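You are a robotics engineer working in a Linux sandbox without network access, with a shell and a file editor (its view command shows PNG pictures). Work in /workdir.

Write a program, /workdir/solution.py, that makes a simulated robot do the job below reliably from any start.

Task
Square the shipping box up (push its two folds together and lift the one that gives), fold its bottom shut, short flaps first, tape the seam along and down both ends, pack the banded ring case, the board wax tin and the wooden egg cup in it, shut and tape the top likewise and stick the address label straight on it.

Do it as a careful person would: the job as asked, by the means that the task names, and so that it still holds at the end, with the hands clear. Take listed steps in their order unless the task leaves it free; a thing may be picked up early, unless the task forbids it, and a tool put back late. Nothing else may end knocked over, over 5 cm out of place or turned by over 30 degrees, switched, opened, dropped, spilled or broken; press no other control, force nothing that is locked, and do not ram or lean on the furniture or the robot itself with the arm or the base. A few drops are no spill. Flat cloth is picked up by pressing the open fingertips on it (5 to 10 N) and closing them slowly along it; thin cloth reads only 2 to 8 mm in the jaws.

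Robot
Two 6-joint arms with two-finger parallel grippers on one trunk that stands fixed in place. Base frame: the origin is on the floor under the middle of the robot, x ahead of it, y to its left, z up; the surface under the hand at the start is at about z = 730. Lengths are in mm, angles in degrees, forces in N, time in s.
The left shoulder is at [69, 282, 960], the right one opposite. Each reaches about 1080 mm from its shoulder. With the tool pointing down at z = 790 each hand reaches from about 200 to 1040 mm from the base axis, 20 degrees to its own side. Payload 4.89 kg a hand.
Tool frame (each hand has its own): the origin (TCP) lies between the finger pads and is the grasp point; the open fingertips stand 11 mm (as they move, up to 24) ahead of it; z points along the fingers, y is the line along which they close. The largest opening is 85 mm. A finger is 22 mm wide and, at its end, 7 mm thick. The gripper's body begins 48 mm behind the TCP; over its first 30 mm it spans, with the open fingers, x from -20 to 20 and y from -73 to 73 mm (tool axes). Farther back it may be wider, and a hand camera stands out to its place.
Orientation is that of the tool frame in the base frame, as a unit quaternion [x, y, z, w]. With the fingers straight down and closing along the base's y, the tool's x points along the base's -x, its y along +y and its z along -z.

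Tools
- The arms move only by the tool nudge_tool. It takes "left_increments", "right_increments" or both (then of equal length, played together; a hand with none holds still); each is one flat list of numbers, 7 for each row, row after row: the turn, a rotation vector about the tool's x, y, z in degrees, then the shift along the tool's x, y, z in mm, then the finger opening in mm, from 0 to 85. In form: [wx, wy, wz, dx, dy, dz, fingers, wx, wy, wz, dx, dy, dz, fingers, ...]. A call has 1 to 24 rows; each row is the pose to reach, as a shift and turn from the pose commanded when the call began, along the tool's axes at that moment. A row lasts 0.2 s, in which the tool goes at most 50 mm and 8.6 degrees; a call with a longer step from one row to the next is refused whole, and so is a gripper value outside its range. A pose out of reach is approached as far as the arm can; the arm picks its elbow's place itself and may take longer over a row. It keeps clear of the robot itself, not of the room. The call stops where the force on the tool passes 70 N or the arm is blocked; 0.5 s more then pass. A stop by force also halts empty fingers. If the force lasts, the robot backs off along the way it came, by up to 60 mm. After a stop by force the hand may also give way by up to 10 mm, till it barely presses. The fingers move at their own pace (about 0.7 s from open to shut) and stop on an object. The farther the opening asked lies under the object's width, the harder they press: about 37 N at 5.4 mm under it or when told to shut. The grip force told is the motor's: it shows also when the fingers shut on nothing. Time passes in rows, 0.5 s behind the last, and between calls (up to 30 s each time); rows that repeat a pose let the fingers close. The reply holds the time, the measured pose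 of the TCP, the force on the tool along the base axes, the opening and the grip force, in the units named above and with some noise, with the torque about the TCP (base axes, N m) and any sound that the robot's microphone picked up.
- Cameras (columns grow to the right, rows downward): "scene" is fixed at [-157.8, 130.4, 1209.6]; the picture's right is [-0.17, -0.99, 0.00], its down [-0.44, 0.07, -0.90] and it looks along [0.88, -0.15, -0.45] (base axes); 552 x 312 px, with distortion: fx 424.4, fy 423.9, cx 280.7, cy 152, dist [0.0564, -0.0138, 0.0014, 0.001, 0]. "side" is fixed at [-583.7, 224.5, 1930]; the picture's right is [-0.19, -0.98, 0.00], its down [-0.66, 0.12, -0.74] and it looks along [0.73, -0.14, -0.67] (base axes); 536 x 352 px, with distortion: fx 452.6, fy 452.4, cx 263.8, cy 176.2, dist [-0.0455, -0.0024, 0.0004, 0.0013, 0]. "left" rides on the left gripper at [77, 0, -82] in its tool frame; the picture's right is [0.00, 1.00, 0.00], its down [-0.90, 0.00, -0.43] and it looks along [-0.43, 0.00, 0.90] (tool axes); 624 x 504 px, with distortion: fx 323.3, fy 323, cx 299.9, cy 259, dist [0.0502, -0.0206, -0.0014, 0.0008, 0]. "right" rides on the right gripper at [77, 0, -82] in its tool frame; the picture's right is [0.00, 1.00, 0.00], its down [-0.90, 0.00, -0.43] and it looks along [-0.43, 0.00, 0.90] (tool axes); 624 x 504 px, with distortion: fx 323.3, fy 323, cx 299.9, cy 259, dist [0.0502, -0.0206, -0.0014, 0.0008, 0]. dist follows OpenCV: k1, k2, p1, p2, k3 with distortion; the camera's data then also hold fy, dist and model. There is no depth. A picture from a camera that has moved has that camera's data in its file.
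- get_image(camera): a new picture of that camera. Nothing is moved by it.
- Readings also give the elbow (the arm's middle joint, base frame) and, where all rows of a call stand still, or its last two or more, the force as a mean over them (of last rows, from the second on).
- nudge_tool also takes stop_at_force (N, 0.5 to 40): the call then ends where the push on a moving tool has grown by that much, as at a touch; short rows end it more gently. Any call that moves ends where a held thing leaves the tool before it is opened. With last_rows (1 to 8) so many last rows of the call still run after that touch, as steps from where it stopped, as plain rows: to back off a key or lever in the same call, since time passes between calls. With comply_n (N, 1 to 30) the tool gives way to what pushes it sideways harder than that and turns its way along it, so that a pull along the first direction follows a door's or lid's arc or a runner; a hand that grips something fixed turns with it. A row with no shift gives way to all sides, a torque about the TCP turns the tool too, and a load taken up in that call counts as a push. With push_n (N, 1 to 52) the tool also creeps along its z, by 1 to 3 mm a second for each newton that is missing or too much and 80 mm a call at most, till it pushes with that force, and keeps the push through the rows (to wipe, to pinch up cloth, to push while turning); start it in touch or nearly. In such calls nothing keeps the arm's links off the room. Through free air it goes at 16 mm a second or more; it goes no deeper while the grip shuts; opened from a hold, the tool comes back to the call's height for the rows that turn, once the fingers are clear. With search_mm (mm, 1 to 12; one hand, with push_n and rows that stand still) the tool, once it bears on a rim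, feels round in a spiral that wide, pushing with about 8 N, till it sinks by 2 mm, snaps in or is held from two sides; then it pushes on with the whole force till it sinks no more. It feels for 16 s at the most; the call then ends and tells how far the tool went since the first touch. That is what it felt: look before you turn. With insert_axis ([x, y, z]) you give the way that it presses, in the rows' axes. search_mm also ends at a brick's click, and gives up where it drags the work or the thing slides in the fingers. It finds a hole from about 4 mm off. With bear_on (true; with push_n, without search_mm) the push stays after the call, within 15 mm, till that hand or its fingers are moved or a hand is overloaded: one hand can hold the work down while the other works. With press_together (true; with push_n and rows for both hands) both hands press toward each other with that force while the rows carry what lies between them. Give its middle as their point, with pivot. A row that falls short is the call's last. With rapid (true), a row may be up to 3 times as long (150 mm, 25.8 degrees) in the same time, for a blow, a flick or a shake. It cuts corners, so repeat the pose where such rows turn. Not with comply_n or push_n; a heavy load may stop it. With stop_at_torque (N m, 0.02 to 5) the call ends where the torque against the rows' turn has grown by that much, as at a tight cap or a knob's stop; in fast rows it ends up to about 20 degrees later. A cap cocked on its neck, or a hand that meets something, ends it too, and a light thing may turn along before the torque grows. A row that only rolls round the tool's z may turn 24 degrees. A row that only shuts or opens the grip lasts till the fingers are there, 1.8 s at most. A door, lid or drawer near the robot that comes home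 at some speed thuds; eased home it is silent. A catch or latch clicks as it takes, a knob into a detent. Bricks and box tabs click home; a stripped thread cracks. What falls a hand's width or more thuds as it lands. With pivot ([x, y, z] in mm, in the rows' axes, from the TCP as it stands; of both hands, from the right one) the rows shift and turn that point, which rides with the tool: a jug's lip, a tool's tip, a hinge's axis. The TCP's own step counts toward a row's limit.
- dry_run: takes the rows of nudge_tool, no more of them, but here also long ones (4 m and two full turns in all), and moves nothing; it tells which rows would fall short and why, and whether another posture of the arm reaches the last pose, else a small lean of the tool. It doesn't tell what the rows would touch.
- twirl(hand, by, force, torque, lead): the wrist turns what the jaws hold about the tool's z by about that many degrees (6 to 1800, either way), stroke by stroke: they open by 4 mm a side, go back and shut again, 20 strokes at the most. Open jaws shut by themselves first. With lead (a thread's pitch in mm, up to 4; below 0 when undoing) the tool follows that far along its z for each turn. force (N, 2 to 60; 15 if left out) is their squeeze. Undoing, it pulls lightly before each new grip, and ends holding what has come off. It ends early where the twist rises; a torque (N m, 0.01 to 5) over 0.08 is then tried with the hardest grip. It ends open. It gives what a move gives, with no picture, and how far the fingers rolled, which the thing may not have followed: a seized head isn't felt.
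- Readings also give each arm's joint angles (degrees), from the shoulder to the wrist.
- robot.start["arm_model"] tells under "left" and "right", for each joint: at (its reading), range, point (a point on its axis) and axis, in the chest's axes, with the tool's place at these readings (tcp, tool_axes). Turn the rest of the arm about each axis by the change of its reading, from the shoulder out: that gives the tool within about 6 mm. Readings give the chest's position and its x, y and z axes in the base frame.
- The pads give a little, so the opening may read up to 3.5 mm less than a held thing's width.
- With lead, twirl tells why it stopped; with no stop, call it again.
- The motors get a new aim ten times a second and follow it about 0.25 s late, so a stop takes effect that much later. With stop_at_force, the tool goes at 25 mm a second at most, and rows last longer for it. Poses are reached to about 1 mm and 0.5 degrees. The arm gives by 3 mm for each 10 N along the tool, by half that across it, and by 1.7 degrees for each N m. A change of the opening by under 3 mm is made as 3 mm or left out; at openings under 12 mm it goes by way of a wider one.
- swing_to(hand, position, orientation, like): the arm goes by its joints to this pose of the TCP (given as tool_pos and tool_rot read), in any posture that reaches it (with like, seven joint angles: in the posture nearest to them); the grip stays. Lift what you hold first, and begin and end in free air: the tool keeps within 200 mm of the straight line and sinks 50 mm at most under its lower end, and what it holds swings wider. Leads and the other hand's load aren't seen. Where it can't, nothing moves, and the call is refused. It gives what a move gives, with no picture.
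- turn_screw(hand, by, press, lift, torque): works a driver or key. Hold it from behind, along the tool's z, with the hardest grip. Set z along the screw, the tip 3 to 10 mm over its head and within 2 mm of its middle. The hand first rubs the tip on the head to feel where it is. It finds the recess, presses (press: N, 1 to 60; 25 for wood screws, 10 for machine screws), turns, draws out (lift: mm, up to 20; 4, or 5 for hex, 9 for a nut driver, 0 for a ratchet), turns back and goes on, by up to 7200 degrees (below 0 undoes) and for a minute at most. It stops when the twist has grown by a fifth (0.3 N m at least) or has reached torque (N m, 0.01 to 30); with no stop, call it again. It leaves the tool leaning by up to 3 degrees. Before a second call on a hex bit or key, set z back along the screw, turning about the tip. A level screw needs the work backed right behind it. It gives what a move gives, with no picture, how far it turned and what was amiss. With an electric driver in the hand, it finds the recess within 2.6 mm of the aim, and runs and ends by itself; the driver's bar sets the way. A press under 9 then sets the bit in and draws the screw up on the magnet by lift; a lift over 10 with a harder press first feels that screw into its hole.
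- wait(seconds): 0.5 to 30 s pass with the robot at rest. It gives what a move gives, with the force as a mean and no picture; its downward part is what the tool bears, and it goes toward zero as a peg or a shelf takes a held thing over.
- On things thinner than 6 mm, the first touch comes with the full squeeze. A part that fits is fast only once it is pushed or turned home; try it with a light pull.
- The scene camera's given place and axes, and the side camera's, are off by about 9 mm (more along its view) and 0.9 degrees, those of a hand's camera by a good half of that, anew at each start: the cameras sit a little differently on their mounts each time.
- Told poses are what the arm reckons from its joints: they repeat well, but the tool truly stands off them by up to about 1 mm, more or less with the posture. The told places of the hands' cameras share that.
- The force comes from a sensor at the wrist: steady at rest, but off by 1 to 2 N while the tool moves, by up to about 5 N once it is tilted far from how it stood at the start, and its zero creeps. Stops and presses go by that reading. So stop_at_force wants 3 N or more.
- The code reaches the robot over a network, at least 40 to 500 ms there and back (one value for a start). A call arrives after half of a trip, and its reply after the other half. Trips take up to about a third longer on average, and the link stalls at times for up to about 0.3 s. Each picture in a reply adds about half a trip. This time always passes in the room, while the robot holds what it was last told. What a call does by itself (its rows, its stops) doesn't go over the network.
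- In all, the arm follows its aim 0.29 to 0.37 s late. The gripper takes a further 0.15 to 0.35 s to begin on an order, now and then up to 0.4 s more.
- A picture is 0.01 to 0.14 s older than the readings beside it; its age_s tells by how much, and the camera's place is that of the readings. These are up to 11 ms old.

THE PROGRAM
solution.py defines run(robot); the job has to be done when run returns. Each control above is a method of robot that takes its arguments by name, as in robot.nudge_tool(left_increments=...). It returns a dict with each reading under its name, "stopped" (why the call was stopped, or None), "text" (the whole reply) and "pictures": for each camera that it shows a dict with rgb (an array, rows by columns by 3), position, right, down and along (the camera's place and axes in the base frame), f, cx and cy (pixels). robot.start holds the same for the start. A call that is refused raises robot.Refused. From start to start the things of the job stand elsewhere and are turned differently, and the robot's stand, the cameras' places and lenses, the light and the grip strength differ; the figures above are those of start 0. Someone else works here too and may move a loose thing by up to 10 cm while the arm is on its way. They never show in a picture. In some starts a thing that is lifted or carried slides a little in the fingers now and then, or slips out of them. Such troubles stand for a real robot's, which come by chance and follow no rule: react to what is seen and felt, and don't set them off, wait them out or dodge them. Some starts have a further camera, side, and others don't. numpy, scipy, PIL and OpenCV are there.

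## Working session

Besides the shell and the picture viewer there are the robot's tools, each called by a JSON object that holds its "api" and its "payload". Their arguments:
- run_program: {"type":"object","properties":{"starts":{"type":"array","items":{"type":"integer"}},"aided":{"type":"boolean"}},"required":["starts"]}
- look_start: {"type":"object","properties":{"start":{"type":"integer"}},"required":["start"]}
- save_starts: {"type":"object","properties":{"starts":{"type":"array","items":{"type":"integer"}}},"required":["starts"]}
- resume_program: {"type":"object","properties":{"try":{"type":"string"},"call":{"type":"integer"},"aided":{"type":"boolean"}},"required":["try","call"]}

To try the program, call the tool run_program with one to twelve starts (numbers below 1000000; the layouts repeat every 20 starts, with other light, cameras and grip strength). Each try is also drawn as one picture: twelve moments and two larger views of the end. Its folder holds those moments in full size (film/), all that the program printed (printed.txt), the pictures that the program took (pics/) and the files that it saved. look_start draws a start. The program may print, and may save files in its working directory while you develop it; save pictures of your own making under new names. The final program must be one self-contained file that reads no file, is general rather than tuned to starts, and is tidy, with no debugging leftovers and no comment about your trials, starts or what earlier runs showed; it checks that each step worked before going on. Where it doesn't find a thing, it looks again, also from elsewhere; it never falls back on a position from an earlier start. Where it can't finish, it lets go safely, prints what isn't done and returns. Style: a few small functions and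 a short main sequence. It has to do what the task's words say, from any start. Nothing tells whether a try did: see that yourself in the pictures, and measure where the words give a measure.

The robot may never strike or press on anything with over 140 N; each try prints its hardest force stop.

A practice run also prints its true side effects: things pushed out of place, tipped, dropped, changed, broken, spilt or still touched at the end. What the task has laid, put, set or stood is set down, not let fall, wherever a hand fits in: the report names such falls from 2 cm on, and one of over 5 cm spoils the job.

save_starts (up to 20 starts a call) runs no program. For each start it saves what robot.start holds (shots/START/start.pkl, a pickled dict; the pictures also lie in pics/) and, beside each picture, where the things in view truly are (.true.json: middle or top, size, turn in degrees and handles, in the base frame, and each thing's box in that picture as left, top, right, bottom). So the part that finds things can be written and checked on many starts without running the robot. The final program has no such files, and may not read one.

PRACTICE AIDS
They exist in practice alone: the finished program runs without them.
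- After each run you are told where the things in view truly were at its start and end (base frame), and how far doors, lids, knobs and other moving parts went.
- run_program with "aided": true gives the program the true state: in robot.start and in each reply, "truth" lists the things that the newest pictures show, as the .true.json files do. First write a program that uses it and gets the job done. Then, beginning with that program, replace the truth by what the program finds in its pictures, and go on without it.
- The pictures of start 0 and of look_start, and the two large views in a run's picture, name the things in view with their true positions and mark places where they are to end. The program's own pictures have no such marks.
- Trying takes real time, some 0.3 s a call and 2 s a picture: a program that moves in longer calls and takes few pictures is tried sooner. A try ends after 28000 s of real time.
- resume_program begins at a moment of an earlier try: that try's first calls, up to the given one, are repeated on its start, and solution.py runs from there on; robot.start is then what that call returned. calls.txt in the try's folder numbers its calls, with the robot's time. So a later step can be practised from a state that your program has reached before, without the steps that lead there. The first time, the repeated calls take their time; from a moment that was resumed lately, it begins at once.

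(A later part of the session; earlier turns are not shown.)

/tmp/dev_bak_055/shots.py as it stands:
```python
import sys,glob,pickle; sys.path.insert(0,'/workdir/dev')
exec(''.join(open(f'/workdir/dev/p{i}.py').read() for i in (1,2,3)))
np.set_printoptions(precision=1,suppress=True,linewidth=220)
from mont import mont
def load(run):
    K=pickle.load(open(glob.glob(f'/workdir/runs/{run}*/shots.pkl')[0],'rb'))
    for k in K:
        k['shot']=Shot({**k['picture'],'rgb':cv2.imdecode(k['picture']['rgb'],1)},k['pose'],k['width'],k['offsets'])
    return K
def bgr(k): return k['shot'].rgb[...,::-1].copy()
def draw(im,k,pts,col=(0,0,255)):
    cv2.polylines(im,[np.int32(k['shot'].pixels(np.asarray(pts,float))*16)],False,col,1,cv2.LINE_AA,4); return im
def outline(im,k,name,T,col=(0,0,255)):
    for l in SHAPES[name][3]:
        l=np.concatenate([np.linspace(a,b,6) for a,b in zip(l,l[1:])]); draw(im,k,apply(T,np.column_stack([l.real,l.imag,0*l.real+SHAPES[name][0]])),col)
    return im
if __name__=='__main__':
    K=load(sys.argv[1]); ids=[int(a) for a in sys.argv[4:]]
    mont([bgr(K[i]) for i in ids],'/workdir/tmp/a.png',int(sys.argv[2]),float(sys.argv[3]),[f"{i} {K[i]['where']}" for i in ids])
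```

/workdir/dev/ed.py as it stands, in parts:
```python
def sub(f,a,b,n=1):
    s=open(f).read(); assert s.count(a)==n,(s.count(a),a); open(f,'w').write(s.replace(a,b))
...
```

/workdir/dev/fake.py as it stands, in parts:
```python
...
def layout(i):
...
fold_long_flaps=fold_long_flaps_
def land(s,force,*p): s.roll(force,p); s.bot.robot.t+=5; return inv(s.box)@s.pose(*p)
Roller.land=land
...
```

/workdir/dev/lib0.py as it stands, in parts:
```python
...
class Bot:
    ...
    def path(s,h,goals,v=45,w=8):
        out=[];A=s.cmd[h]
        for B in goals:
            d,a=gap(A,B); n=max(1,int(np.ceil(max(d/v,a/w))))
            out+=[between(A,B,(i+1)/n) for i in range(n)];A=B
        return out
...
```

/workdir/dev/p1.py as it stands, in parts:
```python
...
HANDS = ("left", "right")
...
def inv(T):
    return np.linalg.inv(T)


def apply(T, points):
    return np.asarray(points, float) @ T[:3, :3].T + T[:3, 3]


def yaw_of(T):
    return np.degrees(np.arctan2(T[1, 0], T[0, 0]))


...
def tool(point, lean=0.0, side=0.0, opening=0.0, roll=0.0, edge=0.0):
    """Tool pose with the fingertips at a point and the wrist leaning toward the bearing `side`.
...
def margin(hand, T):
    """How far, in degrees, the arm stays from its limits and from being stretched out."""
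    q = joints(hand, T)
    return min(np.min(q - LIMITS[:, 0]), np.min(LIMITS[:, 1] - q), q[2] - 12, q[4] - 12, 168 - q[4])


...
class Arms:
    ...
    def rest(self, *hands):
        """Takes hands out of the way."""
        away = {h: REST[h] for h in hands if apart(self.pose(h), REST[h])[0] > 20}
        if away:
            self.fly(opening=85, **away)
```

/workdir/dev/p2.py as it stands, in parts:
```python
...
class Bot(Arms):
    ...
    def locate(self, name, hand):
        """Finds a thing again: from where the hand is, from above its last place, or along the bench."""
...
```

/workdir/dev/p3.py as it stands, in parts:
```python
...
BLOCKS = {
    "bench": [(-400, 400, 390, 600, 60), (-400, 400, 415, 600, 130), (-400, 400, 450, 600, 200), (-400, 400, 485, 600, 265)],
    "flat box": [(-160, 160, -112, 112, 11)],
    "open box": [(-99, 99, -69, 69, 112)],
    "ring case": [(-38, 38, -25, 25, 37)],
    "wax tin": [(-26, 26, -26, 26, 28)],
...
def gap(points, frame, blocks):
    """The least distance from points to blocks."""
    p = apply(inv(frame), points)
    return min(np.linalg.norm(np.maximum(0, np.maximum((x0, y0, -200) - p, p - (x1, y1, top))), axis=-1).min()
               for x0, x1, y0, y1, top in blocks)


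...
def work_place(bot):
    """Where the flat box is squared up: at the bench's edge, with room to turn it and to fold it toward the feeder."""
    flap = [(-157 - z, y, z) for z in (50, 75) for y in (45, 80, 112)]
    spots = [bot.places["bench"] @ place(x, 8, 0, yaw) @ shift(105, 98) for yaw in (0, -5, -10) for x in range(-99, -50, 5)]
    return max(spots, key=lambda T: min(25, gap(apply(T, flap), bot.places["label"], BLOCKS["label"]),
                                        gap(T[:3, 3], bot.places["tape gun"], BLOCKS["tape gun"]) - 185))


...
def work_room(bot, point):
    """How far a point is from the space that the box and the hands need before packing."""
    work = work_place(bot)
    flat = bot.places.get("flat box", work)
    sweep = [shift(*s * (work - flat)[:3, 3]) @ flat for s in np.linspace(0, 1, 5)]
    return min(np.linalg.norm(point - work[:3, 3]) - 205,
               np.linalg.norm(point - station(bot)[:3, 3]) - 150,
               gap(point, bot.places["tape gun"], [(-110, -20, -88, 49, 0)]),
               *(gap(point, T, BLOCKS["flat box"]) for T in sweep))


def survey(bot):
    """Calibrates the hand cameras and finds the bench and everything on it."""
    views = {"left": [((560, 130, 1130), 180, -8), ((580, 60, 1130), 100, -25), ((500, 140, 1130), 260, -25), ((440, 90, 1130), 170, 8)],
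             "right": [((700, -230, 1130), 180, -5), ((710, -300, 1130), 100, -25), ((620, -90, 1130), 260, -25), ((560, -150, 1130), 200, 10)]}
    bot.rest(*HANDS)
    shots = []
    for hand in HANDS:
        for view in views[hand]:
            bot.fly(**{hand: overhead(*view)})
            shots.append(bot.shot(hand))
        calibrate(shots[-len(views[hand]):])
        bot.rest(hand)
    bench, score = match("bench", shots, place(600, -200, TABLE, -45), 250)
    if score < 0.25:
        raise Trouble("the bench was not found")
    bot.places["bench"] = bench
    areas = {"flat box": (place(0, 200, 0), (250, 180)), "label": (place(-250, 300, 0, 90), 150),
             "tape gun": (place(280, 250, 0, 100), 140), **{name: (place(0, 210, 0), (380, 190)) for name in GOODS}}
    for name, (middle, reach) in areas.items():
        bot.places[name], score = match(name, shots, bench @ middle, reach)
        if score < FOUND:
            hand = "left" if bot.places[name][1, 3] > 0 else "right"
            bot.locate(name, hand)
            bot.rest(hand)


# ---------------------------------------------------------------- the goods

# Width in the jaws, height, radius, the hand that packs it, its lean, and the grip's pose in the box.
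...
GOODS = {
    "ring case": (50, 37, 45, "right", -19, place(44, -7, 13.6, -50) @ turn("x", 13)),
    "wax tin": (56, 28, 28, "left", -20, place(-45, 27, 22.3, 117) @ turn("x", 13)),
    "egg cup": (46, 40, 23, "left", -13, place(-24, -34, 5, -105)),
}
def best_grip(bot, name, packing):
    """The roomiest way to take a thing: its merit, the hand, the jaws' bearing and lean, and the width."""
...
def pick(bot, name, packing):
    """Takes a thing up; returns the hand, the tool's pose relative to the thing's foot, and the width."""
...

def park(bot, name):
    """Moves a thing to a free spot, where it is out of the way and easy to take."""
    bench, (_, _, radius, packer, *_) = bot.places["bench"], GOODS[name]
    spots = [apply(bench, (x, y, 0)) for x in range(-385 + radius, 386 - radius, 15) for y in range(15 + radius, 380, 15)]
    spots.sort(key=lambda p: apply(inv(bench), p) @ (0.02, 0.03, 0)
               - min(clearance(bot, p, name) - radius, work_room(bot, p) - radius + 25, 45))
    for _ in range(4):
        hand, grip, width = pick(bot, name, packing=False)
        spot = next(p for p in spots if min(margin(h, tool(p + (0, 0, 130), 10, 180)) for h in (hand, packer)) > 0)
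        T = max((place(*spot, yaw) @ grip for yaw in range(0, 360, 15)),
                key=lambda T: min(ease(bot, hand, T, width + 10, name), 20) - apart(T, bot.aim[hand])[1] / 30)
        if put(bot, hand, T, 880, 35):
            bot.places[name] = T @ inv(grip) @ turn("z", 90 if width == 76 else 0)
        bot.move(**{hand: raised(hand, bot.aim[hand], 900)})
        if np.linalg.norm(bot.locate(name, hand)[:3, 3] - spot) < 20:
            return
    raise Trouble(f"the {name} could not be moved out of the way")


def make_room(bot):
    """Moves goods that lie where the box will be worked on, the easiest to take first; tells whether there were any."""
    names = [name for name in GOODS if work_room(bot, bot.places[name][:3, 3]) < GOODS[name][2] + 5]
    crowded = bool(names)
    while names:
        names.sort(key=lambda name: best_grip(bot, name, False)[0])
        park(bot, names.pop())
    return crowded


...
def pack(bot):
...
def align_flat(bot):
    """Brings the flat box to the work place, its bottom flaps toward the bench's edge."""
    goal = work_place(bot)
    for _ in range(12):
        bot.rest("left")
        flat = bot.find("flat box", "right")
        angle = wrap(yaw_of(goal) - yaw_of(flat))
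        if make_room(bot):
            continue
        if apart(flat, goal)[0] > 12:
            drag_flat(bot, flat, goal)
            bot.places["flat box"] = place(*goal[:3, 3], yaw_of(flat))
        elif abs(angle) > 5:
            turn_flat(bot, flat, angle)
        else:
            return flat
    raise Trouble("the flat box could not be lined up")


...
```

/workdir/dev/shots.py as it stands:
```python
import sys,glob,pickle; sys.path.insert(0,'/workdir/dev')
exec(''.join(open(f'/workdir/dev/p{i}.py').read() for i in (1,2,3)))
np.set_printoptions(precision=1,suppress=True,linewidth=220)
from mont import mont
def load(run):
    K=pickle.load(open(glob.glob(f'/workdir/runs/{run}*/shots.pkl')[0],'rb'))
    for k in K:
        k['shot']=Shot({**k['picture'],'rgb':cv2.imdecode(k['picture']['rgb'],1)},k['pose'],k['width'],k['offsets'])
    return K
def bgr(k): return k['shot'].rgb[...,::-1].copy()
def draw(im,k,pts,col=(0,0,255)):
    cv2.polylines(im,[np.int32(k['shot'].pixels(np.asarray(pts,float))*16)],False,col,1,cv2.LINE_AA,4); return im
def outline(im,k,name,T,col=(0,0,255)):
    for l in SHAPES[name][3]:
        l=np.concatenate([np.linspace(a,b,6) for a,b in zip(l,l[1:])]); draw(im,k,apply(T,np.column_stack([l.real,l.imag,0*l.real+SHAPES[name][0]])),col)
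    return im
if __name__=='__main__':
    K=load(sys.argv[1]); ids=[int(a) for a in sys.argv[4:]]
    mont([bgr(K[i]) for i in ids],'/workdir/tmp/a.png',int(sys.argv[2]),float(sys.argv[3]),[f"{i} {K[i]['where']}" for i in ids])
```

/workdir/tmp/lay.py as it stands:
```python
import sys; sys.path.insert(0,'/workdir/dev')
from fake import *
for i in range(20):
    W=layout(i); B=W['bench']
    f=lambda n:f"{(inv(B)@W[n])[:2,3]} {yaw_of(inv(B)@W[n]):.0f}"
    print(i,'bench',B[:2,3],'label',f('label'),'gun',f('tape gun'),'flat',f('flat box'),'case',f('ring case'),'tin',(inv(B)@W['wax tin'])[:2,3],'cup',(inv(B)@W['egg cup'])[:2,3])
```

```bash
cd /workdir; cat dev/p2.py
```

```text
# ---------------------------------------------------------------- vision

def oblong(x0, x1, y0, y1):
    return np.array([x0 + 1j * y0, x1 + 1j * y0, x1 + 1j * y1, x0 + 1j * y1, x0 + 1j * y0])


def ring(radius, centre=0j):
    return centre + radius * np.exp(2j * np.pi * np.arange(33) / 32)


# How well logarithmic colours match, from 0 to 1 once clipped.
TINTS = {
    "green": lambda r, g, b: (2 * g - r - b) / 0.08,
    "brown": lambda r, g, b: np.minimum((r - b - 0.1) / 0.15, (0.45 - r + g) / 0.1),
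    "red": lambda r, g, b: (r - g - 0.12) / 0.15,
    "pale": lambda r, g, b: np.minimum((g - 4.4) / 0.4, (0.45 - r + b) / 0.15),
}

# Per shape: the outline's height in the thing's frame, how far to search in degrees,
# the tint inside its first line, and the lines as complex numbers.
SHAPES = {
    "bench": (0, 20, "green", [np.array([-400 + 250j, -400, 400, 400 + 250j])]),
    "flat box": (11, 180, "brown", [np.array([-157 - 108.5j, -30 - 108.5j, -30 - 112j, 158 - 112j, 158 + 112j, -30 + 112j,
                                              -30 + 108.5j, -157 + 108.5j, -157 - 108.5j]),
                                    *[oblong(-32.5, -28, y, y + 62) for y in (-107, 45)] * 2]),
    "lying box": (68, 30, "brown", [oblong(-94, 94, -112, 112)]),
    "half shut box": (68, 30, "brown", [oblong(-94, 94, -112, 46)]),
    "open box": (110, 30, "brown", [oblong(-97, 97, -67, 67)]),
    "shut box": (47, 20, "brown", [oblong(-97, 97, -68.5, 68.5)]),
    "ring case": (38, 90, "brown", [oblong(-12.5, 12.5, -25, 25), oblong(-38, 38, -25, 25)]),
    "wax tin": (29, 0, "pale", [ring(28)]),
    "egg cup": (41, 0, "red", [ring(23), ring(20.5)]),
    "label": (76, 50, "pale", [oblong(-80, 80, -31, 31)]),
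    "tape gun": (50, 180, "red", [ring(37, 35 + 8.5j), ring(54, 35 + 8.5j), *[oblong(-153, -21, -30, -9)] * 2]),
    "hub": (55, 0, "red", [ring(37), ring(54)]),
}
FOUND, LIKELY = 0.42, 0.33  # least scores: in a search, and where the thing is expected
EYE = np.array([77.0, 0.0, -82.0])


def mount(offsets):
    T = shift(*offsets[:3])
    T[:3, :3] = Rotation.from_rotvec(offsets[3:], degrees=True).as_matrix()
    return T


class Shot:
    """A hand camera's picture; `offsets` is that camera's mounting error."""

    def __init__(self, picture, hand_pose, opening, offsets):
        self.rgb, self.offsets = picture["rgb"], offsets
        self.told = shift(*picture["position"])
        self.told[:3, :3] = Rotation.from_matrix(np.column_stack([picture[k] for k in ("right", "down", "along")])).as_matrix()
        self.lens = np.array([[picture["f"], 0, picture["cx"]], [0, picture.get("fy", picture["f"]), picture["cy"]], [0, 0, 1]])
        self.dist = np.array(picture.get("dist", np.zeros(5)), float)
        self.glare = np.log(np.percentile(self.rgb[..., 0], 99.9) + 10) - 0.07  # from here on, red is washed out
        self.clear = np.ones(self.rgb.shape[:2], np.float32)
        for s in (-1, 1):
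            finger = [(x, s * y, z) for x in (-16, 16) for y, z in (
                (opening / 2 - 4, 3 + fingertips(opening)), (opening / 2 + 12, 3 + fingertips(opening)), (opening / 2 + 38, -22),
                (opening / 2 - 6, -30), (0, -48), (75, -48))]
            cv2.fillConvexPoly(self.clear, cv2.convexHull(self.pixels(apply(hand_pose, finger)).astype(np.int32)), 0)

    def pixels(self, points):
        p = apply(inv(self.told @ mount(self.offsets)), points)
        x, y = (np.clip(p[..., i] / np.maximum(p[..., 2], 1), -1.5, 1.5) for i in (0, 1))
        (k1, k2, p1, p2, k3), r = self.dist, x * x + y * y
        gain = 1 + r * (k1 + r * (k2 + r * k3))
        x, y = x * gain + 2 * p1 * x * y + p2 * (r + 2 * x * x), y * gain + 2 * p2 * x * y + p1 * (r + 2 * y * y)
        return np.stack([x, y], -1) * self.lens.diagonal()[:2] + self.lens[:2, 2]

    def rays(self, pixels):
        xy = cv2.undistortPoints(np.float64(pixels)[:, None], self.lens, self.dist)[:, 0]
        rays = np.column_stack([xy, np.ones(len(xy))])
        return rays / np.linalg.norm(rays, axis=1, keepdims=True)

    def colours(self, frame, xs, ys):
        """Logarithmic colours on a grid in a frame's plane, and where the picture shows them."""
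        x, y = np.meshgrid(xs, ys)
        uv = self.pixels(apply(frame, np.stack([x, y, 0 * x], -1))).astype(np.float32)
        rgb = cv2.remap(self.rgb, uv, None, cv2.INTER_LINEAR, borderMode=cv2.BORDER_REPLICATE)
        return np.log(rgb + np.float32(10)), cv2.remap(self.clear, uv, None, cv2.INTER_NEAREST)


def calibrate(shots):
    """Sets a camera's mounting error so that the rays to features that two pictures share meet."""
    sift, seen, pairs = cv2.SIFT_create(contrastThreshold=0.008), [], []
    for shot in shots:
        keys, marks = sift.detectAndCompute(cv2.cvtColor(shot.rgb, cv2.COLOR_RGB2GRAY), np.uint8(shot.clear))
        seen.append((shot.told, shot.rays(np.array([k.pt for k in keys]) - 0.25), marks))
    for (A, u, a), (B, v, b) in combinations(seen, 2):
        same = [m for m, other in cv2.BFMatcher().knnMatch(a, b, k=2) if m.distance < 0.8 * other.distance]
        pairs.append((A, u[[m.queryIdx for m in same]], B, v[[m.trainIdx for m in same]]))

    def misses(offsets):
        result = [offsets * [0.06, 0.06, 0.06, 0.6, 0.6, 0.6]]
        for A, u, B, v in pairs:
            A, B = A @ mount(offsets), B @ mount(offsets)
            u, v, base = u @ A[:3, :3].T, v @ B[:3, :3].T, B[:3, 3] - A[:3, 3]
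            normal = np.cross(u, v)
            spread = np.hypot(np.linalg.norm(np.cross(base, u), axis=1), np.linalg.norm(np.cross(base, v), axis=1))
            result.append(shots[0].lens[0, 0] * (normal @ base) / np.maximum(spread, 20))
        return np.concatenate(result)

    offsets = shots[0].offsets
    for scale in (4, 1.5, 0.5):
        offsets[:] = least_squares(misses, offsets, loss="arctan", f_scale=scale).x


def features(shots, frame, xs, ys, tint, blur):
    """Edge directions (as doubled angles) and match of tint on a grid, as a mean over the pictures."""
    total, count = 0.0, 0.0
    for shot in shots:
        colours, clear = shot.colours(frame, xs, ys)
        colours = cv2.GaussianBlur(colours, None, blur)
        gx, gy = (cv2.Sobel(colours, -1, *d) * blur / 8 for d in ((1, 0), (0, 1)))
        power = (gx * gx + gy * gy).mean(-1)
        scale = power + 0.025 * np.sqrt(power) + 1e-9
        match = np.clip(TINTS[tint](*cv2.split(colours)), colours[..., 0] > shot.glare, 1)
        total = total + clear[..., None] * np.dstack([(gx * gx - gy * gy).mean(-1) / scale, 2 * (gx * gy).mean(-1) / scale, match - 1])
        count = count + clear[..., None]
    return total / np.maximum(count, 1)


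def template(lines, yaw, grain, half):
    """What `features` should show of an outline turned by yaw."""
    lines = [line * np.exp(1j * np.radians(yaw)) / grain + half * (1 + 1j) for line in lines]
    edges = np.zeros((2 * half + 1,) * 2, complex)
    for a, b in (pair for line in lines for pair in zip(line, line[1:])):
        points = np.linspace(a, b, int(abs(b - a)) + 2)
        np.add.at(edges, (np.int32(points.imag + 0.5), np.int32(points.real + 0.5)), -(b - a) ** 2 / abs(b - a) / len(points))
    inside = cv2.fillPoly(np.zeros(edges.shape), [np.int32(np.column_stack([lines[0].real, lines[0].imag]) + 0.5)], 1)
    inside -= cv2.erode(inside, np.ones((int(50 / grain),) * 2), borderValue=0)
    edges /= sum(np.abs(np.diff(line)).sum() for line in lines)
    return np.float32(np.dstack([edges.real, edges.imag, 0.4 * inside / inside.sum()]))


def match(name, shots, guess, reach, skew=0.0):
    """The best pose for a shape within `reach` mm of a guess, and its score up to 1."""
    height, swing, tint, lines = SHAPES[name]
    lines = [line - sin(skew) * line.imag for line in lines]
    size = max(np.abs(line).max() for line in lines)
    grain = max(1.0, size / 200)
    xs, ys = (np.arange(-r - size - 20, r + size + 21, grain) for r in np.broadcast_to(reach, 2))
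    blur = 1.6 if name == "open box" else 1.0  # its rim shows the corrugation
    field = features(shots, guess @ shift(z=height), xs, ys, tint, blur)
    origin, yaw = np.array([xs[0], ys[0]]), 0.0
    for pool in (4, 2, 1)[0 if size > 100 else 1:]:
        half, step = int(size / grain / pool) + 2, np.degrees(grain * pool / size)
        view = cv2.resize(field, None, fx=1 / pool, fy=1 / pool, interpolation=cv2.INTER_AREA)
        scores = ((cv2.minMaxLoc(cv2.matchTemplate(view, template(lines, a, grain * pool, half), cv2.TM_CCORR))[1::2], a)
                  for a in yaw + step * np.arange(-(swing // step), swing // step + 1))
        (score, corner), yaw = max(scores)
        centre = (np.array(corner) + half + 0.5) * pool - 0.5
        position, swing = origin + centre * grain, min(swing, 2 * step)
        low = np.maximum(np.int32(centre) - (half + 3) * pool, 0)
        high = low + 2 * (half + 3) * pool + 1
        field, origin = field[low[1]:high[1], low[0]:high[0]], origin + low * grain
    return guess @ place(*position, 0, yaw), score


def overhead(eye, side, lean=-14.0):
    """Tool pose that puts the hand's camera at a point, looking about straight down."""
    T = tool((0, 0, 0), lean, side)
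    return shift(*(eye - apply(T, EYE))) @ T


class Bot(Arms):
    """The arms, their cameras, and where things were last seen."""

    def __init__(self, robot):
        super().__init__(robot)
        self.offsets = {h: np.zeros(6) for h in HANDS}
        self.places = {}
        self.skew = 0.0  # how far the box's end walls stand off square, seen from above

    def shot(self, hand):
        self.reply = {**self.reply, **self.robot.get_image(camera=hand)}
        return Shot(self.reply["pictures"][hand], self.pose(hand), self.width(hand), self.offsets[hand])

    def look(self, hand, target, offset):
        """Brings a camera to an offset from a point and aims it there, turned as suits the arm."""
        eye, now = np.add(target, offset), joints(hand, self.aim[hand])
        sight = place(*eye, np.degrees(np.arctan2(offset[1], offset[0]))) @ turn("y", np.degrees(np.arccos(unit(offset)[2])) + 180)
        views = [raised(hand, sight @ turn("z", roll) @ turn("y", 14) @ shift(*-EYE), 0) for roll in range(0, 360, 20)]
        self.fly(opening=85, **{hand: max(views, key=lambda T: 10 * min(margin(hand, T), 10) - np.abs(joints(hand, T) - now).max()
                                          - np.linalg.norm(apply(T, EYE) - eye))})

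    def look_down(self, hand, frame):
        self.look(hand, frame[:3, 3], (0, 0, max(360, 1130 - frame[2, 3])))

    def see(self, name, hand, guess, reach=110, least=FOUND):
        """A shape's pose in a new picture, or None."""
        pose, score = match(name, [self.shot(hand)], guess, reach, self.skew if "box" in name else 0.0)
        return pose if score > least else None

    def locate(self, name, hand):
        """Finds a thing again: from where the hand is, from above its last place, or along the bench."""
        guess = self.places[name]
        pose = self.see(name, hand, guess)
        spots = [apply(self.places["bench"], (x, 180, 0))[:2] for x in (-260, 0, 260)]
        spots = [p for p in spots if np.linalg.norm(p - self.pose(other(hand))[:2, 3]) > 250]
        for x, y in [guess[:2, 3]] + sorted(spots, key=lambda p: np.linalg.norm(p - guess[:2, 3])):
            if pose is None:
                spot = place(x, y, guess[2, 3], yaw_of(guess))
                self.look_down(hand, spot)
                pose = self.see(name, hand, spot, 220)
        if pose is None:
            raise Trouble(f"the {name} was not found")
        self.places[name] = pose
        return pose

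    def find(self, name, hand):
        """Finds a thing from above."""
        self.look_down(hand, self.places[name])
        return self.locate(name, hand)
```

```bash
cd /workdir; sed -i 's/^def land(s,force,\*p):/def land(s,force,*p,**k):/' dev/fake.py; OMP_NUM_THREADS=1 python dev/fake.py 11 18 2>&1 | cut -c1-260
```

```text
The box is packed, taped and labelled.
18 t=1121 calls=420 cup:r15/46>[-362.   38.] ase:r11/76>[-340.  150.] drag turn-91 gun31 gun31
Stopped: the flat box could not be lined up. Not done: square the box up, stand it bottom up, shut and tape its bottom, turn it upright, pack the goods, shut and tape its top, stick the label on.
11 t=395 calls=211 ase:r14/50>[290.  60.] tin:l14/56>[-252.   43.] ase:r14/50>[290.  60.] ase:r14/50>[290.  60.] ase:r14/50>[290.  60.] ase:r14/50>[290.  60.] ase:r14/50>[290.  60.] ase:r14/50>[290.  60.] ase:r14/50>[290.  60.] ase:r14/50>[290.  60.] ase:r14/5
mapstar/square_up/overfold                        tabl        n=1 worst -8 @18  [18]
```

```bash
cd /workdir; cat > tmp/wp.py <<'E'
import sys; sys.path.insert(0,'/workdir/dev')
exec(open('/workdir/dev/fake.py').read().split("if __name__")[0])
class B: pass
for i in range(20):
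    W=layout(i); b=B(); b.places=dict(W); bi=inv(W['bench'])
    w=work_place(b)
    flap = [(-157 - z, y, z) for z in (50, 75) for y in (45, 80, 112)]
    f=lambda T:(bi@T)[:2,3].round().astype(int).tolist()+[int(yaw_of(bi@T))]
    print(i,'work',f(w),'gapl',round(gap(apply(w,flap),W['label'],BLOCKS['label'])),'gapg',round(gap(w[:3,3],W['tape gun'],BLOCKS['tape gun'])-185),*[f'{n[:5]}{f(W[n])}' for n in ('flat box','label','tape gun','ring case','wax tin','egg cup')])
E
python tmp/wp.py
```

```text
0 work [6, 106, 0] gapl 104 gapg 60 flat [-78, 159, 22] label[-287, 396, 95] tape [280, 235, 100] ring [211, 54, -87] wax t[-167, 334, 0] egg c[-356, 75, 0]
1 work [6, 106, 0] gapl 35 gapg 60 flat [47, 113, -16] label[-307, 297, 101] tape [280, 235, 100] ring [272, 50, 14] wax t[-245, 157, 0] egg c[-353, 74, 0]
2 work [6, 106, 0] gapl 96 gapg 60 flat [0, 137, -35] label[-283, 391, 83] tape [280, 235, 100] ring [204, 212, 81] wax t[-205, 272, 0] egg c[-261, 87, 0]
3 work [6, 106, 0] gapl 47 gapg 60 flat [1, 159, 0] label[-275, 342, 89] tape [280, 235, 100] ring [228, 108, 84] wax t[-211, 196, 0] egg c[-356, 77, 0]
4 work [6, 106, 0] gapl 41 gapg 67 flat [-88, 121, -23] label[-301, 316, 76] tape [274, 258, 95] ring [235, 39, -149] wax t[-159, 357, 0] egg c[-354, 81, 0]
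5 work [6, 106, 0] gapl 39 gapg 60 flat [-19, 145, 26] label[-299, 313, 86] tape [280, 235, 100] ring [243, 82, 49] wax t[-306, 60, 0] egg c[-327, 172, 0]
6 work [6, 106, 0] gapl 47 gapg 60 flat [1, 159, 0] label[-274, 342, 89] tape [280, 235, 100] ring [215, 43, 142] wax t[-250, 225, 0] egg c[-249, 126, 0]
7 work [6, 106, 0] gapl 84 gapg 71 flat [-86, 147, -14] label[-296, 367, 113] tape [273, 270, 101] ring [289, 53, -26] wax t[-332, 120, 0] egg c[-361, 233, 0]
8 work [6, 106, 0] gapl 47 gapg 73 flat [-74, 157, -164] label[-274, 342, 89] tape [277, 268, 100] ring [306, 46, 158] wax t[-349, 70, 0] egg c[-365, 167, 0]
9 work [6, 106, 0] gapl 86 gapg 60 flat [-15, 250, 27] label[-320, 357, 89] tape [280, 235, 100] ring [122, 103, 40] wax t[-236, 102, 0] egg c[-264, 200, 0]
10 work [6, 106, 0] gapl 38 gapg 76 flat [44, 147, -20] label[-301, 311, 89] tape [281, 268, 101] ring [229, 50, -153] wax t[-187, 196, 0] egg c[-290, 84, 0]
11 work [51, 106, 0] gapl 27 gapg 37 flat [19, 140, 0] label[-265, 246, 83] tape [277, 268, 100] ring [230, 134, 72] wax t[-234, 93, 0] egg c[-316, 117, 0]
12 work [6, 106, 0] gapl 41 gapg 56 flat [-56, 146, -37] label[-296, 319, 79] tape [265, 253, 96] ring [181, 128, 110] wax t[-309, 182, 0] egg c[-44, 364, 0]
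13 work [6, 106, 0] gapl 92 gapg 77 flat [35, 127, -13] label[-282, 386, 92] tape [283, 265, 97] ring [71, 299, 80] wax t[-274, 86, 0] egg c[-255, 232, 0]
14 work [6, 106, 0] gapl 47 gapg 60 flat [0, 159, 0] label[-275, 342, 89] tape [280, 235, 100] ring [216, 49, 0] wax t[-206, 180, 0] egg c[-349, 227, 0]
15 work [6, 106, 0] gapl 56 gapg 32 flat [-73, 142, 27] label[-284, 347, 89] tape [262, 203, 112] ring [168, 133, 122] wax t[-300, 77, 0] egg c[-86, 345, 0]
16 work [6, 106, 0] gapl 74 gapg 73 flat [41, 182, 35] label[-305, 357, 97] tape [277, 268, 100] ring [281, 58, 161] wax t[-236, 234, 0] egg c[-316, 141, 0]
17 work [6, 106, 0] gapl 80 gapg 60 flat [45, 155, -11] label[-283, 374, 87] tape [280, 235, 100] ring [256, 98, 76] wax t[-304, 146, 0] egg c[-161, 307, 0]
18 work [31, 86, -9] gapl 9 gapg 13 flat [-6, 221, 86] label[-250, 289, 93] tape [258, 205, 103] ring [156, 206, 82] wax t[-265, 50, 0] egg c[-224, 137, 0]
19 work [6, 106, 0] gapl 63 gapg 60 flat [-66, 141, -3] label[-292, 352, 93] tape [280, 235, 100] ring [217, 56, -158] wax t[-317, 113, 0] egg c[-114, 306, 0]
```

```bash
cd /workdir; cat > tmp/e.py <<'E'
import sys; sys.path.insert(0,'/workdir/dev'); from ed import *
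sub(p3,'''    work = work_place(bot)
    flat = bot.places.get''','''    work = bot.places["work place"]
    flat = bot.places.get''')
sub(p3,'''            bot.locate(name, hand)
            bot.rest(hand)


# ---------------------------------------------------------------- the goods''','''            bot.locate(name, hand)
            bot.rest(hand)
    bot.places["work place"] = work_place(bot)


# ---------------------------------------------------------------- the goods''')
sub(p3,'''    goal = work_place(bot)
    for _ in range(12):''','''    goal = bot.places["work place"]
    for _ in range(12):''')
sub(p3,'''def park(bot, name):
    """Moves a thing to a free spot, where it is out of the way and easy to take."""
    bench, (_, _, radius, packer, *_) = bot.places["bench"], GOODS[name]
''','''def free_spot(bot, name, hand):
    """The point on the bench where a hand can best put a thing out of the way, so that it is easy to pack."""
    bench, (_, _, radius, packer, *_) = bot.places["bench"], GOODS[name]
''')
sub(p3,'''work_room(bot, p) - radius + 25, 45))
    for _ in range(4):
        hand, grip, width = pick(bot, name, packing=False)
        spot = next(p for p in spots if min(margin(h, tool(p + (0, 0, 130), 10, 180)) for h in (hand, packer)) > 0)
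''','''work_room(bot, p) - radius + 25, 45))
    return next(p for p in spots if min(margin(h, tool(p + (0, 0, 130), 10, 180)) for h in (hand, packer)) > 0)


def park(bot, name):
    """Moves a thing to a free spot."""
    for _ in range(4):
        spots = {hand: free_spot(bot, name, hand) for hand in HANDS}
        hand, grip, width = pick(bot, name, packing=False)
        spot = spots[hand]
''')
sub(p3,'''def make_room(bot):
    """Moves goods that lie where the box will be worked on, the easiest to take first; tells whether there were any."""
    names = [name for name in GOODS if work_room(bot, bot.places[name][:3, 3]) < GOODS[name][2] + 5]
''','''def in_the_way(bot, name):
    """Whether a thing lies where the box will be worked on, and there is a better spot for it."""
    room = work_room(bot, bot.places[name][:3, 3])
    return room < GOODS[name][2] + 5 and room + 10 < work_room(bot, free_spot(bot, name, best_grip(bot, name, False)[1]))


def make_room(bot):
    """Moves the goods that are in the way, the easiest to take first; tells whether there were any."""
    names = [name for name in GOODS if in_the_way(bot, name)]
''')
E
python tmp/e.py; cat dev/ed.py; cat > tmp/t.py <<'E'
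import sys,time; sys.path.insert(0,'/workdir/dev')
exec(open('/workdir/dev/fake.py').read().split("if __name__")[0])
class B: pass
W=layout(11); b=B(); b.places=dict(W); b.places['work place']=work_place(b)
t=time.time(); print(free_spot(b,'ring case','right'),time.time()-t)
t=time.time(); print(best_grip(b,'egg cup',False),time.time()-t)
E
python tmp/t.py;  OMP_NUM_THREADS=1 python dev/fake.py 11 18 2>&1 | cut -c1-260
```

```text
def sub(f,a,b,n=1):
    s=open(f).read(); assert s.count(a)==n,(s.count(a),a); open(f,'w').write(s.replace(a,b))
def between(f,a,b,new):
    s=open(f).read(); i=s.index(a); j=s.index(b,i); open(f,'w').write(s[:i]+new+s[j:])
p1,p2,p3=(f'/workdir/dev/p{i}.py' for i in (1,2,3))
[ 806. -437.  730.] 0.2653946876525879
(np.float64(14.64475371812853), 'right', 270, -20, 46) 0.20676255226135254
The box is packed, taped and labelled.
18 t=1121 calls=420 cup:r15/46>[-362.   38.] ase:r11/76>[-340.  150.] drag turn-91 gun31 gun31
The box is packed, taped and labelled.
11 t=1175 calls=452 ase:r14/50>[290.  60.] tin:l14/56>[-252.   43.] drag ase:r14/50>[-115.  300.] gun32 gun32
mapstar/square_up/overfold                        tabl        n=2 worst -8 @18  [11, 18]
```

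```bash
cd /workdir; cat > tmp/e.py <<'E'
import sys; sys.path.insert(0,'/workdir/dev'); from ed import *
sub(p3,'''        spots = {hand: free_spot(bot, name, hand) for hand in HANDS}
        hand, grip, width = pick(bot, name, packing=False)
        spot = spots[hand]
''','''        hand, grip, width = pick(bot, name, packing=False)
        spot = free_spot(bot, name, hand)
''')
E
python tmp/e.py; python dev/build.py from 065_start131 3 last 3; cat dev/wrap.py | head -80
```

```text
resume 065_start131 159


# ================================================================ development wrapper
import sys, pickle, base64, traceback
np.set_printoptions(precision=1, suppress=True, linewidth=200)
class _Spy:
    def __init__(s, r): s.r, s.start, s.Refused, s.n, s.t, s.truth, s.pics = r, r.start, r.Refused, BASECALL, 0, {}, 0; s.last = {k: v for k, v in r.start.items() if k.endswith('_tool_pos')}
    def __getattr__(s, name):
        def call(**kw):
            s.n += 1
            rep = getattr(s.r, name)(**kw); s.t = rep.get('t', s.t)
            if 'truth' in rep:
                T = rep['truth']; new = {t['name']: t for t in (T['things'] if isinstance(T, dict) else T)}
                for k in ('banded ring case', 'board wax tin', 'wooden egg cup', 'red tape gun', 'address label', 'label feeder', 'wrapping paper roll'):
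                    if k in new and k in s.truth and (np.linalg.norm(np.subtract(new[k]['centre'], s.truth[k]['centre'])) > 8 or abs(new[k]['tilt'] - s.truth[k]['tilt']) > 10):
                        log('  TRUE', k, s.truth[k]['centre'], '->', new[k]['centre'], new[k]['yaw'], 'tilt', new[k]['tilt'])
                for k in new:
                    if k in s.truth and 'centre' in new[k] and not k.startswith('shipping box ') and np.linalg.norm(np.subtract(new[k]['centre'], s.truth[k]['centre'])) > 12:
                        d = min(np.linalg.norm(np.subtract(r[h + '_tool_pos'], t[k]['centre'])) for h in HANDS for r, t in ((rep, new), (s.last, s.truth)))
                        if d > (200 if k == 'shipping box' else 110): log('  JUMP', k, s.truth[k]['centre'], '->', new[k]['centre'], new[k]['yaw'], 'hand', round(d), _where())
                s.truth.update(new)
            s.last = {**s.last, **{k: v for k, v in rep.items() if k.endswith('_tool_pos')}}
            f = [np.linalg.norm(rep.get(h + '_wrist_force', 0)) for h in HANDS]
            snd = rep.get('sound') or rep.get('sounds')
            if rep.get('stopped') or max(f) > 33 or snd:
                log(_where(), 'STOP' if rep.get('stopped') else 'force', str(rep.get('stopped'))[:70], np.array(f), snd or '')
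            return rep
        return call
def _where():
    f, out = sys._getframe(2), []
    while f:
        if f.f_code.co_name not in ('call', 'play', 'move', 'run', '_run', '<lambda>', '_match', '<module>', 'wrapped', '<listcomp>', '<genexpr>') and f.f_globals is globals(): out.append(f'{f.f_code.co_name}:{f.f_lineno}')
        f = f.f_back
    return '<'.join(out[:2])
_LOG = open('log.txt', 'w')
def log(*a):
    print(f'[{SPY.n} {SPY.t:.0f}s]', *a, file=_LOG, flush=True)
_m0 = match
def _match(name, shots, guess, reach, skew=0):
    T, s = _m0(name, shots, guess, reach, skew)
    if 'tip_gun' not in _where() or s > .4: log('match', name, f'{s:.2f}', T[:3, 3], f'{yaw_of(T):.1f}', 'off', (inv(guess) @ T)[:2, 3], f'{yaw_of(inv(guess) @ T):.1f}')
    return T, s
match = _match
def _trace(name, result=False):
    f = globals()[name]
    def wrapped(bot, *a, **k):
        log('>', name, *[x for x in a if np.isscalar(x)])
        r = f(bot, *a, **k)
        if result: log('<', name, r)
        return r
    globals()[name] = wrapped
for _n in TRACE: _trace(_n.rstrip('!'), _n.endswith('!'))
_s0 = Bot.shot
def _shot(bot, hand):
    s = _s0(bot, hand)
    KEEP.append(dict(n=SPY.n, where=_where(), hand=hand, pose=bot.pose(hand), width=bot.width(hand), offsets=bot.offsets[hand], alloffsets=bot.offsets, places=dict(bot.places),
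                     picture={**bot.reply['pictures'][hand], 'rgb': cv2.imencode('.png', s.rgb)[1]}, truth=dict(SPY.truth)))
    if SPY.truth and 'shipping box' in SPY.truth:
        b = SPY.truth['shipping box']
        log('  pic', len(KEEP) - 1, 'T', b['centre'], b['yaw'], b['tilt'], ' '.join(f"{''.join(w[0] for w in n.split()[2:])}={v['now']:.0f}" for n, v in sorted(SPY.truth.items()) if 'now' in v and abs(v['now']) > 0.5))
    else: log('  pic', len(KEEP) - 1)
    return s
Bot.shot = _shot
_f0 = Arms.feel
def _feel(bot, hand):
    F = _f0(bot, hand); log('  feel', hand, F, _where().split('<')[0]); return F
Arms.feel = _feel
def tell(bot, tag, B=np.eye(4), cam='scene'):
    bot.reply = bot.robot.wait(seconds=0.5)
    s = f"{tag} " + ' '.join(f"{h[0].upper()}{np.array(bot.reply[h + '_wrist_force']) @ B[:3, :3]}@{(inv(B) @ bot.pose(h))[:3, 3]}" for h in HANDS)
    if cam:
        bot.robot.get_image(camera=cam); b = SPY.truth.get('shipping box', {})
        s += f" T {b.get('centre')} {b.get('yaw')} {b.get('tilt')} " + ' '.join(f"{''.join(w[0] for w in n.split()[2:])}={v['now']:.0f}" for n, v in sorted(SPY.truth.items()) if 'now' in v and abs(v['now']) > 0.5)
    log(s)
_h0 = Arms.holds
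def _holds(bot, hand):
    r = _h0(bot, hand)
    if not r: log('  NOT HELD', hand, bot.load.get(hand), bot.width(hand), bot.opening[hand], _where())
    return r
Arms.holds = _holds
```

{"api": "resume_program", "payload": {"try": "065_start131", "call": 159, "aided": true}}

```text
start 131: the program ran to its end; ended at 592 s after 98 calls; force stops 0; side effects: none; picture: runs/066_start131/film.png
truly, at the start (base frame, mm): shipping box middle [626.0, -142.0, 732.0], turned -46.0 degrees; banded ring case middle [816.0, -342.0, 748.0], turned 27.0 degrees; shipping box inside top [598.0, -169.0, 798.0], turned -46.0 degrees; board wax tin middle [459.0, -43.0, 744.0], turned 125.0 degrees; wooden egg cup middle [418.0, 32.0, 750.0], turned 80.0 degrees; address label middle [545.0, 87.0, 805.0], turned -51.0 degrees; label feeder middle [547.0, 89.0, 767.0], turned -51.0 degrees; wrapping paper roll middle [725.0, 329.0, 855.0], turned -45.0 degrees; shipping box back bottom flap middle [661.0, -290.0, 740.0], turned to 0.0 degrees (shut 90.0, open 0.0); shipping box left top flap middle [658.0, -68.0, 738.0], turned to 0.0 degrees (shut 90.0, open 0.0); shipping box left wall middle [605.0, -120.0, 738.0], turned to 2.0 degrees (shut 90.0, open 0.0); shipping box front top flap middle [682.0, -86.0, 732.0], turned to 0.0 degrees (shut 90.0, open 0.0); shipping box back wall middle [717.0, -234.0, 740.0], turned to 178.0 degrees (shut 90.0, open 0.0); packing leaflet middle [880.0, 61.0, 863.0], turned -47.0 degrees; shipping box left bottom flap middle [551.0, -173.0, 738.0], turned to 0.0 degrees (shut 90.0, open 0.0); shipping box front bottom flap middle [570.0, -197.0, 732.0], turned to 0.0 degrees (shut 90.0, open 0.0)
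truly, at the end (base frame, mm): shipping box middle [541.0, -209.0, 841.0], turned -30.0 degrees; banded ring case middle [689.0, 41.0, 748.0], turned 15.0 degrees; shipping box inside top [574.0, -151.0, 881.0], turned -30.0 degrees; board wax tin middle [411.0, -65.0, 744.0], turned 125.0 degrees; wooden egg cup middle [418.0, 32.0, 750.0], turned 80.0 degrees; address label middle [545.0, 87.0, 805.0], turned -51.0 degrees; shipping box front bottom flap middle [557.0, -180.0, 887.0], turned to 90.3 degrees (shut 90.0, open 0.0); shipping box left bottom flap middle [521.0, -121.0, 883.0], turned to 90.0 degrees (shut 90.0, open 0.0); wrapping paper roll middle [725.0, 329.0, 855.0], turned -45.0 degrees; shipping box front top flap middle [541.0, -208.0, 763.0], turned to 0.5 degrees (shut 90.0, open 0.0); shipping box back bottom flap middle [596.0, -125.0, 887.0], turned to 90.3 degrees (shut 90.0, open 0.0); shipping box left wall middle [493.0, -103.0, 841.0], turned to 87.7 degrees (shut 90.0, open 0.0); shipping box right top flap middle [660.0, -201.0, 767.0], turned to -0.0 degrees (shut 90.0, open 0.0); shipping box back wall middle [613.0, -96.0, 841.0], turned to 92.3 degrees (shut 90.0, open 0.0); shipping box left top flap middle [493.0, -103.0, 767.0], turned to 0.0 degrees (shut 90.0, open 0.0)
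truly, parts that move: shipping box back bottom flap turns from 90 (shut) to 0 (open) degrees: 0 at the start, 0 to 90.4 on the way, 90.3 at the end; shipping box left top flap turns from 90 (shut) to 0 (open) degrees: 0 at the start, 0 to 0 on the way, 0 at the end; shipping box left wall turns from 90 (shut) to 0 (open) degrees: 2 at the start, 2 to 135 on the way, 87.7 at the end; shipping box front top flap turns from 90 (shut) to 0 (open) degrees: 0 at the start, 0 to 2.2 on the way, 0.5 at the end; shipping box back wall turns from 90 (shut) to 0 (open) degrees: 178 at the start, 45 to 178 on the way, 92.3 at the end; shipping box left bottom flap turns from 90 (shut) to 0 (open) degrees: 0 at the start, -0.1 to 116.5 on the way, 90 at the end; shipping box front bottom flap turns from 90 (shut) to 0 (open) degrees: 0 at the start, 0 to 91.7 on the way, 90.3 at the end; shipping box back top flap turns from 90 (shut) to 0 (open) degrees: 0 at the start, -0.8 to 1.4 on the way, 1.4 at the end
The box is packed, taped and labelled.
calls 257, 592 s
```

```bash
cd /workdir; ls runs/066_start131 runs/066_start131/* | head -40; grep -v "^$" $(find runs/066_start131 -name log.txt) | cut -c1-170 | tail -50; cat tmp/v.py
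```

```text
runs/066_start131/calls.txt
runs/066_start131/film.png
runs/066_start131/log.txt
runs/066_start131/printed.txt
runs/066_start131/shots.pkl
runs/066_start131/solution.py
runs/066_start131/states.txt

runs/066_start131:
calls.txt
film
film.png
log.txt
pics
printed.txt
shots.pkl
solution.py
states.txt

runs/066_start131/film:
00_0s.png
01_25s.png
02_49s.png
03_87s.png
04_115s.png
05_147s.png
06_198s.png
07_255s.png
08_319s.png
09_400s.png
10_498s.png
11_592s.png

runs/066_start131/pics:
195_right.json
195_right.png
198_right.json
198_right.png
226_right.json
226_right.png
[187 424s] > take_gun
[190 428s]   pic 2 T [539.0, -210.0, 841.0] -31.0 90 bbf=90 bw=92 fbf=90 ftf=2 lbf=90 lw=88 rbf=90 rw=88
[190 428s] match tape gun 0.75 [ 945.1 -277.3  730. ] 54.3 off [ 1.1 -1.9] 2.9
[193 440s] > gun_is_at
[194 440s]   pic 3 T [539.0, -210.0, 841.0] -31.0 90 bbf=90 bw=92 fbf=90 ftf=2 lbf=90 lw=88 rbf=90 rw=88
[194 440s] match hub 0.79 [ 956.1 -245.8  730. ] 54.3 off [-3.  1.] -0.0
[194 440s] < gun_is_at True
[197 450s]   TRUE red tape gun [946.0, -282.0, 760.0] -> [820.0, -320.0, 875.0] 65.0 tilt 75
[198 456s]   TRUE red tape gun [820.0, -320.0, 875.0] -> [791.0, -284.0, 939.0] 149.0 tilt 89
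[198 456s] > gun_is_at
[199 456s]   pic 4 T [539.0, -210.0, 841.0] -30.0 90 bbf=90 bw=92 fbf=90 ftf=2 lbf=90 lw=88 rbf=90 rw=88
[199 456s] match hub 0.80 [ 801.7 -256.   903.7] 145.9 off [-3. -2.] 0.0
[199 456s] < gun_is_at True
[200 457s]   feel right [ 2.6 -1.4 -2.5] fetch_gun:1137
[201 461s]   TRUE red tape gun [791.0, -284.0, 939.0] -> [760.0, -265.0, 941.0] 149.0 tilt 89
[202 462s]   feel right [ 3.4 -2.4 -2.5] land:1105
[204 464s]   feel right [ 8.3 -4.6 -2.6] land:1105
[205 470s]   TRUE red tape gun [756.0, -263.0, 944.0] -> [736.0, -249.0, 1020.0] 152.0 tilt 89
[206 474s]   TRUE red tape gun [736.0, -249.0, 1020.0] -> [701.0, -226.0, 1042.0] -50.0 tilt 89
[207 476s]   TRUE red tape gun [701.0, -226.0, 1042.0] -> [683.0, -215.0, 1048.0] -40.0 tilt 89
[208 478s]   feel right [ 0.8 -1.4 -2. ] land:1105
[210 480s]   feel right [ 1.1 -2.   6.3] land:1105
[211 482s]   TRUE red tape gun [682.0, -215.0, 1048.0] -> [662.0, -202.0, 1048.0] -36.0 tilt 89
[212 484s] lay_tape:1153<seal:1200 STOP stopped in row 3 (left hand): the held thing left the tool; the comman [1.2 2.2] 
[217 498s]   TRUE red tape gun [662.0, -202.0, 1048.0] -> [527.0, -123.0, 1051.0] -32.0 tilt 90
[218 501s]   TRUE red tape gun [527.0, -123.0, 1051.0] -> [467.0, -88.0, 1047.0] -33.0 tilt 89
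[219 506s]   TRUE red tape gun [467.0, -88.0, 1047.0] -> [414.0, -53.0, 1017.0] -34.0 tilt 89
[220 510s]   TRUE red tape gun [414.0, -53.0, 1017.0] -> [394.0, -40.0, 993.0] -34.0 tilt 89
[222 512s]   feel right [-4.2 -0.6 -1.9] land:1105
[224 514s]   feel right [-7.5  1.4 -1.1] land:1105
[225 518s]   TRUE red tape gun [396.0, -41.0, 990.0] -> [396.0, -41.0, 936.0] -34.0 tilt 89
[226 522s]   TRUE red tape gun [396.0, -41.0, 936.0] -> [308.0, 10.0, 948.0] -35.0 tilt 89
[230 531s] > return_gun
[231 531s]   pic 5 T [541.0, -209.0, 841.0] -30.0 90 bbf=90 btf=1 bw=92 fbf=90 lbf=90 lw=88 rbf=90 rw=88
[231 531s] match hub 0.81 [354.3  15.3 935.4] -33.2 off [-2. -2.] 0.0
[232 538s]   TRUE red tape gun [309.0, 10.0, 948.0] -> [609.0, -51.0, 1076.0] -86.0 tilt 69
[233 543s]   TRUE red tape gun [609.0, -51.0, 1076.0] -> [813.0, -300.0, 913.0] 143.0 tilt 90
[234 549s]   TRUE red tape gun [813.0, -300.0, 913.0] -> [825.0, -321.0, 866.0] 68.0 tilt 55
[235 553s]   TRUE red tape gun [825.0, -321.0, 866.0] -> [945.0, -278.0, 807.0] 54.0 tilt 1
[236 556s]   TRUE red tape gun [945.0, -278.0, 807.0] -> [946.0, -278.0, 760.0] 55.0 tilt 1
[241 564s]   pic 6 T [541.0, -209.0, 841.0] -30.0 90 bbf=90 btf=1 bw=92 fbf=90 lbf=90 lw=88 rbf=90 rw=88
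[241 564s] match tape gun 0.74 [ 946.2 -273.7  730. ] 54.0 off [0.1 1.1] 54.0
[244 568s]   pic 7 T [541.0, -209.0, 841.0] -30.0 90 bbf=90 btf=1 bw=92 fbf=90 lbf=90 lw=88 rbf=90 rw=88
[244 568s] match tape gun 0.74 [ 946.2 -273.7  730. ] 53.7 off [0.1 1.1] 53.7
[244 568s] > taped
[247 572s]   pic 8 T [541.0, -209.0, 841.0] -30.0 90 bbf=90 btf=1 bw=92 fbf=90 lbf=90 lw=88 rbf=90 rw=88
[250 577s]   pic 9 T [541.0, -209.0, 841.0] -30.0 90 bbf=90 btf=1 bw=92 fbf=90 lbf=90 lw=88 rbf=90 rw=88
[252 582s] < taped True
[255 586s]   pic 10 T [541.0, -209.0, 841.0] -30.0 90 bbf=90 btf=1 bw=92 fbf=90 lbf=90 lw=88 rbf=90 rw=88
[255 586s] match shut box 0.59 [ 577.1 -151.3  841.5] -30.2 off [-2.3  1.7] 0.5
import sys; sys.path.insert(0,'/workdir/dev')
from shots import *
ims=[];lab=[]
for a in sys.argv[3:]:
    r,i=a.split(':'); K=load(r); k=K[int(i)]; ims.append(bgr(k)); lab.append(f"{r[4:]} {i} {k['where'][:22]}")
mont(ims,'/workdir/tmp/a.png',int(sys.argv[1]),float(sys.argv[2]),lab)
```

```bash
cd /workdir; python tmp/v.py 3 0.8 066_start131:8 066_start131:9 066_start131:10; python dev/build.py
```

```text
(no output)
```

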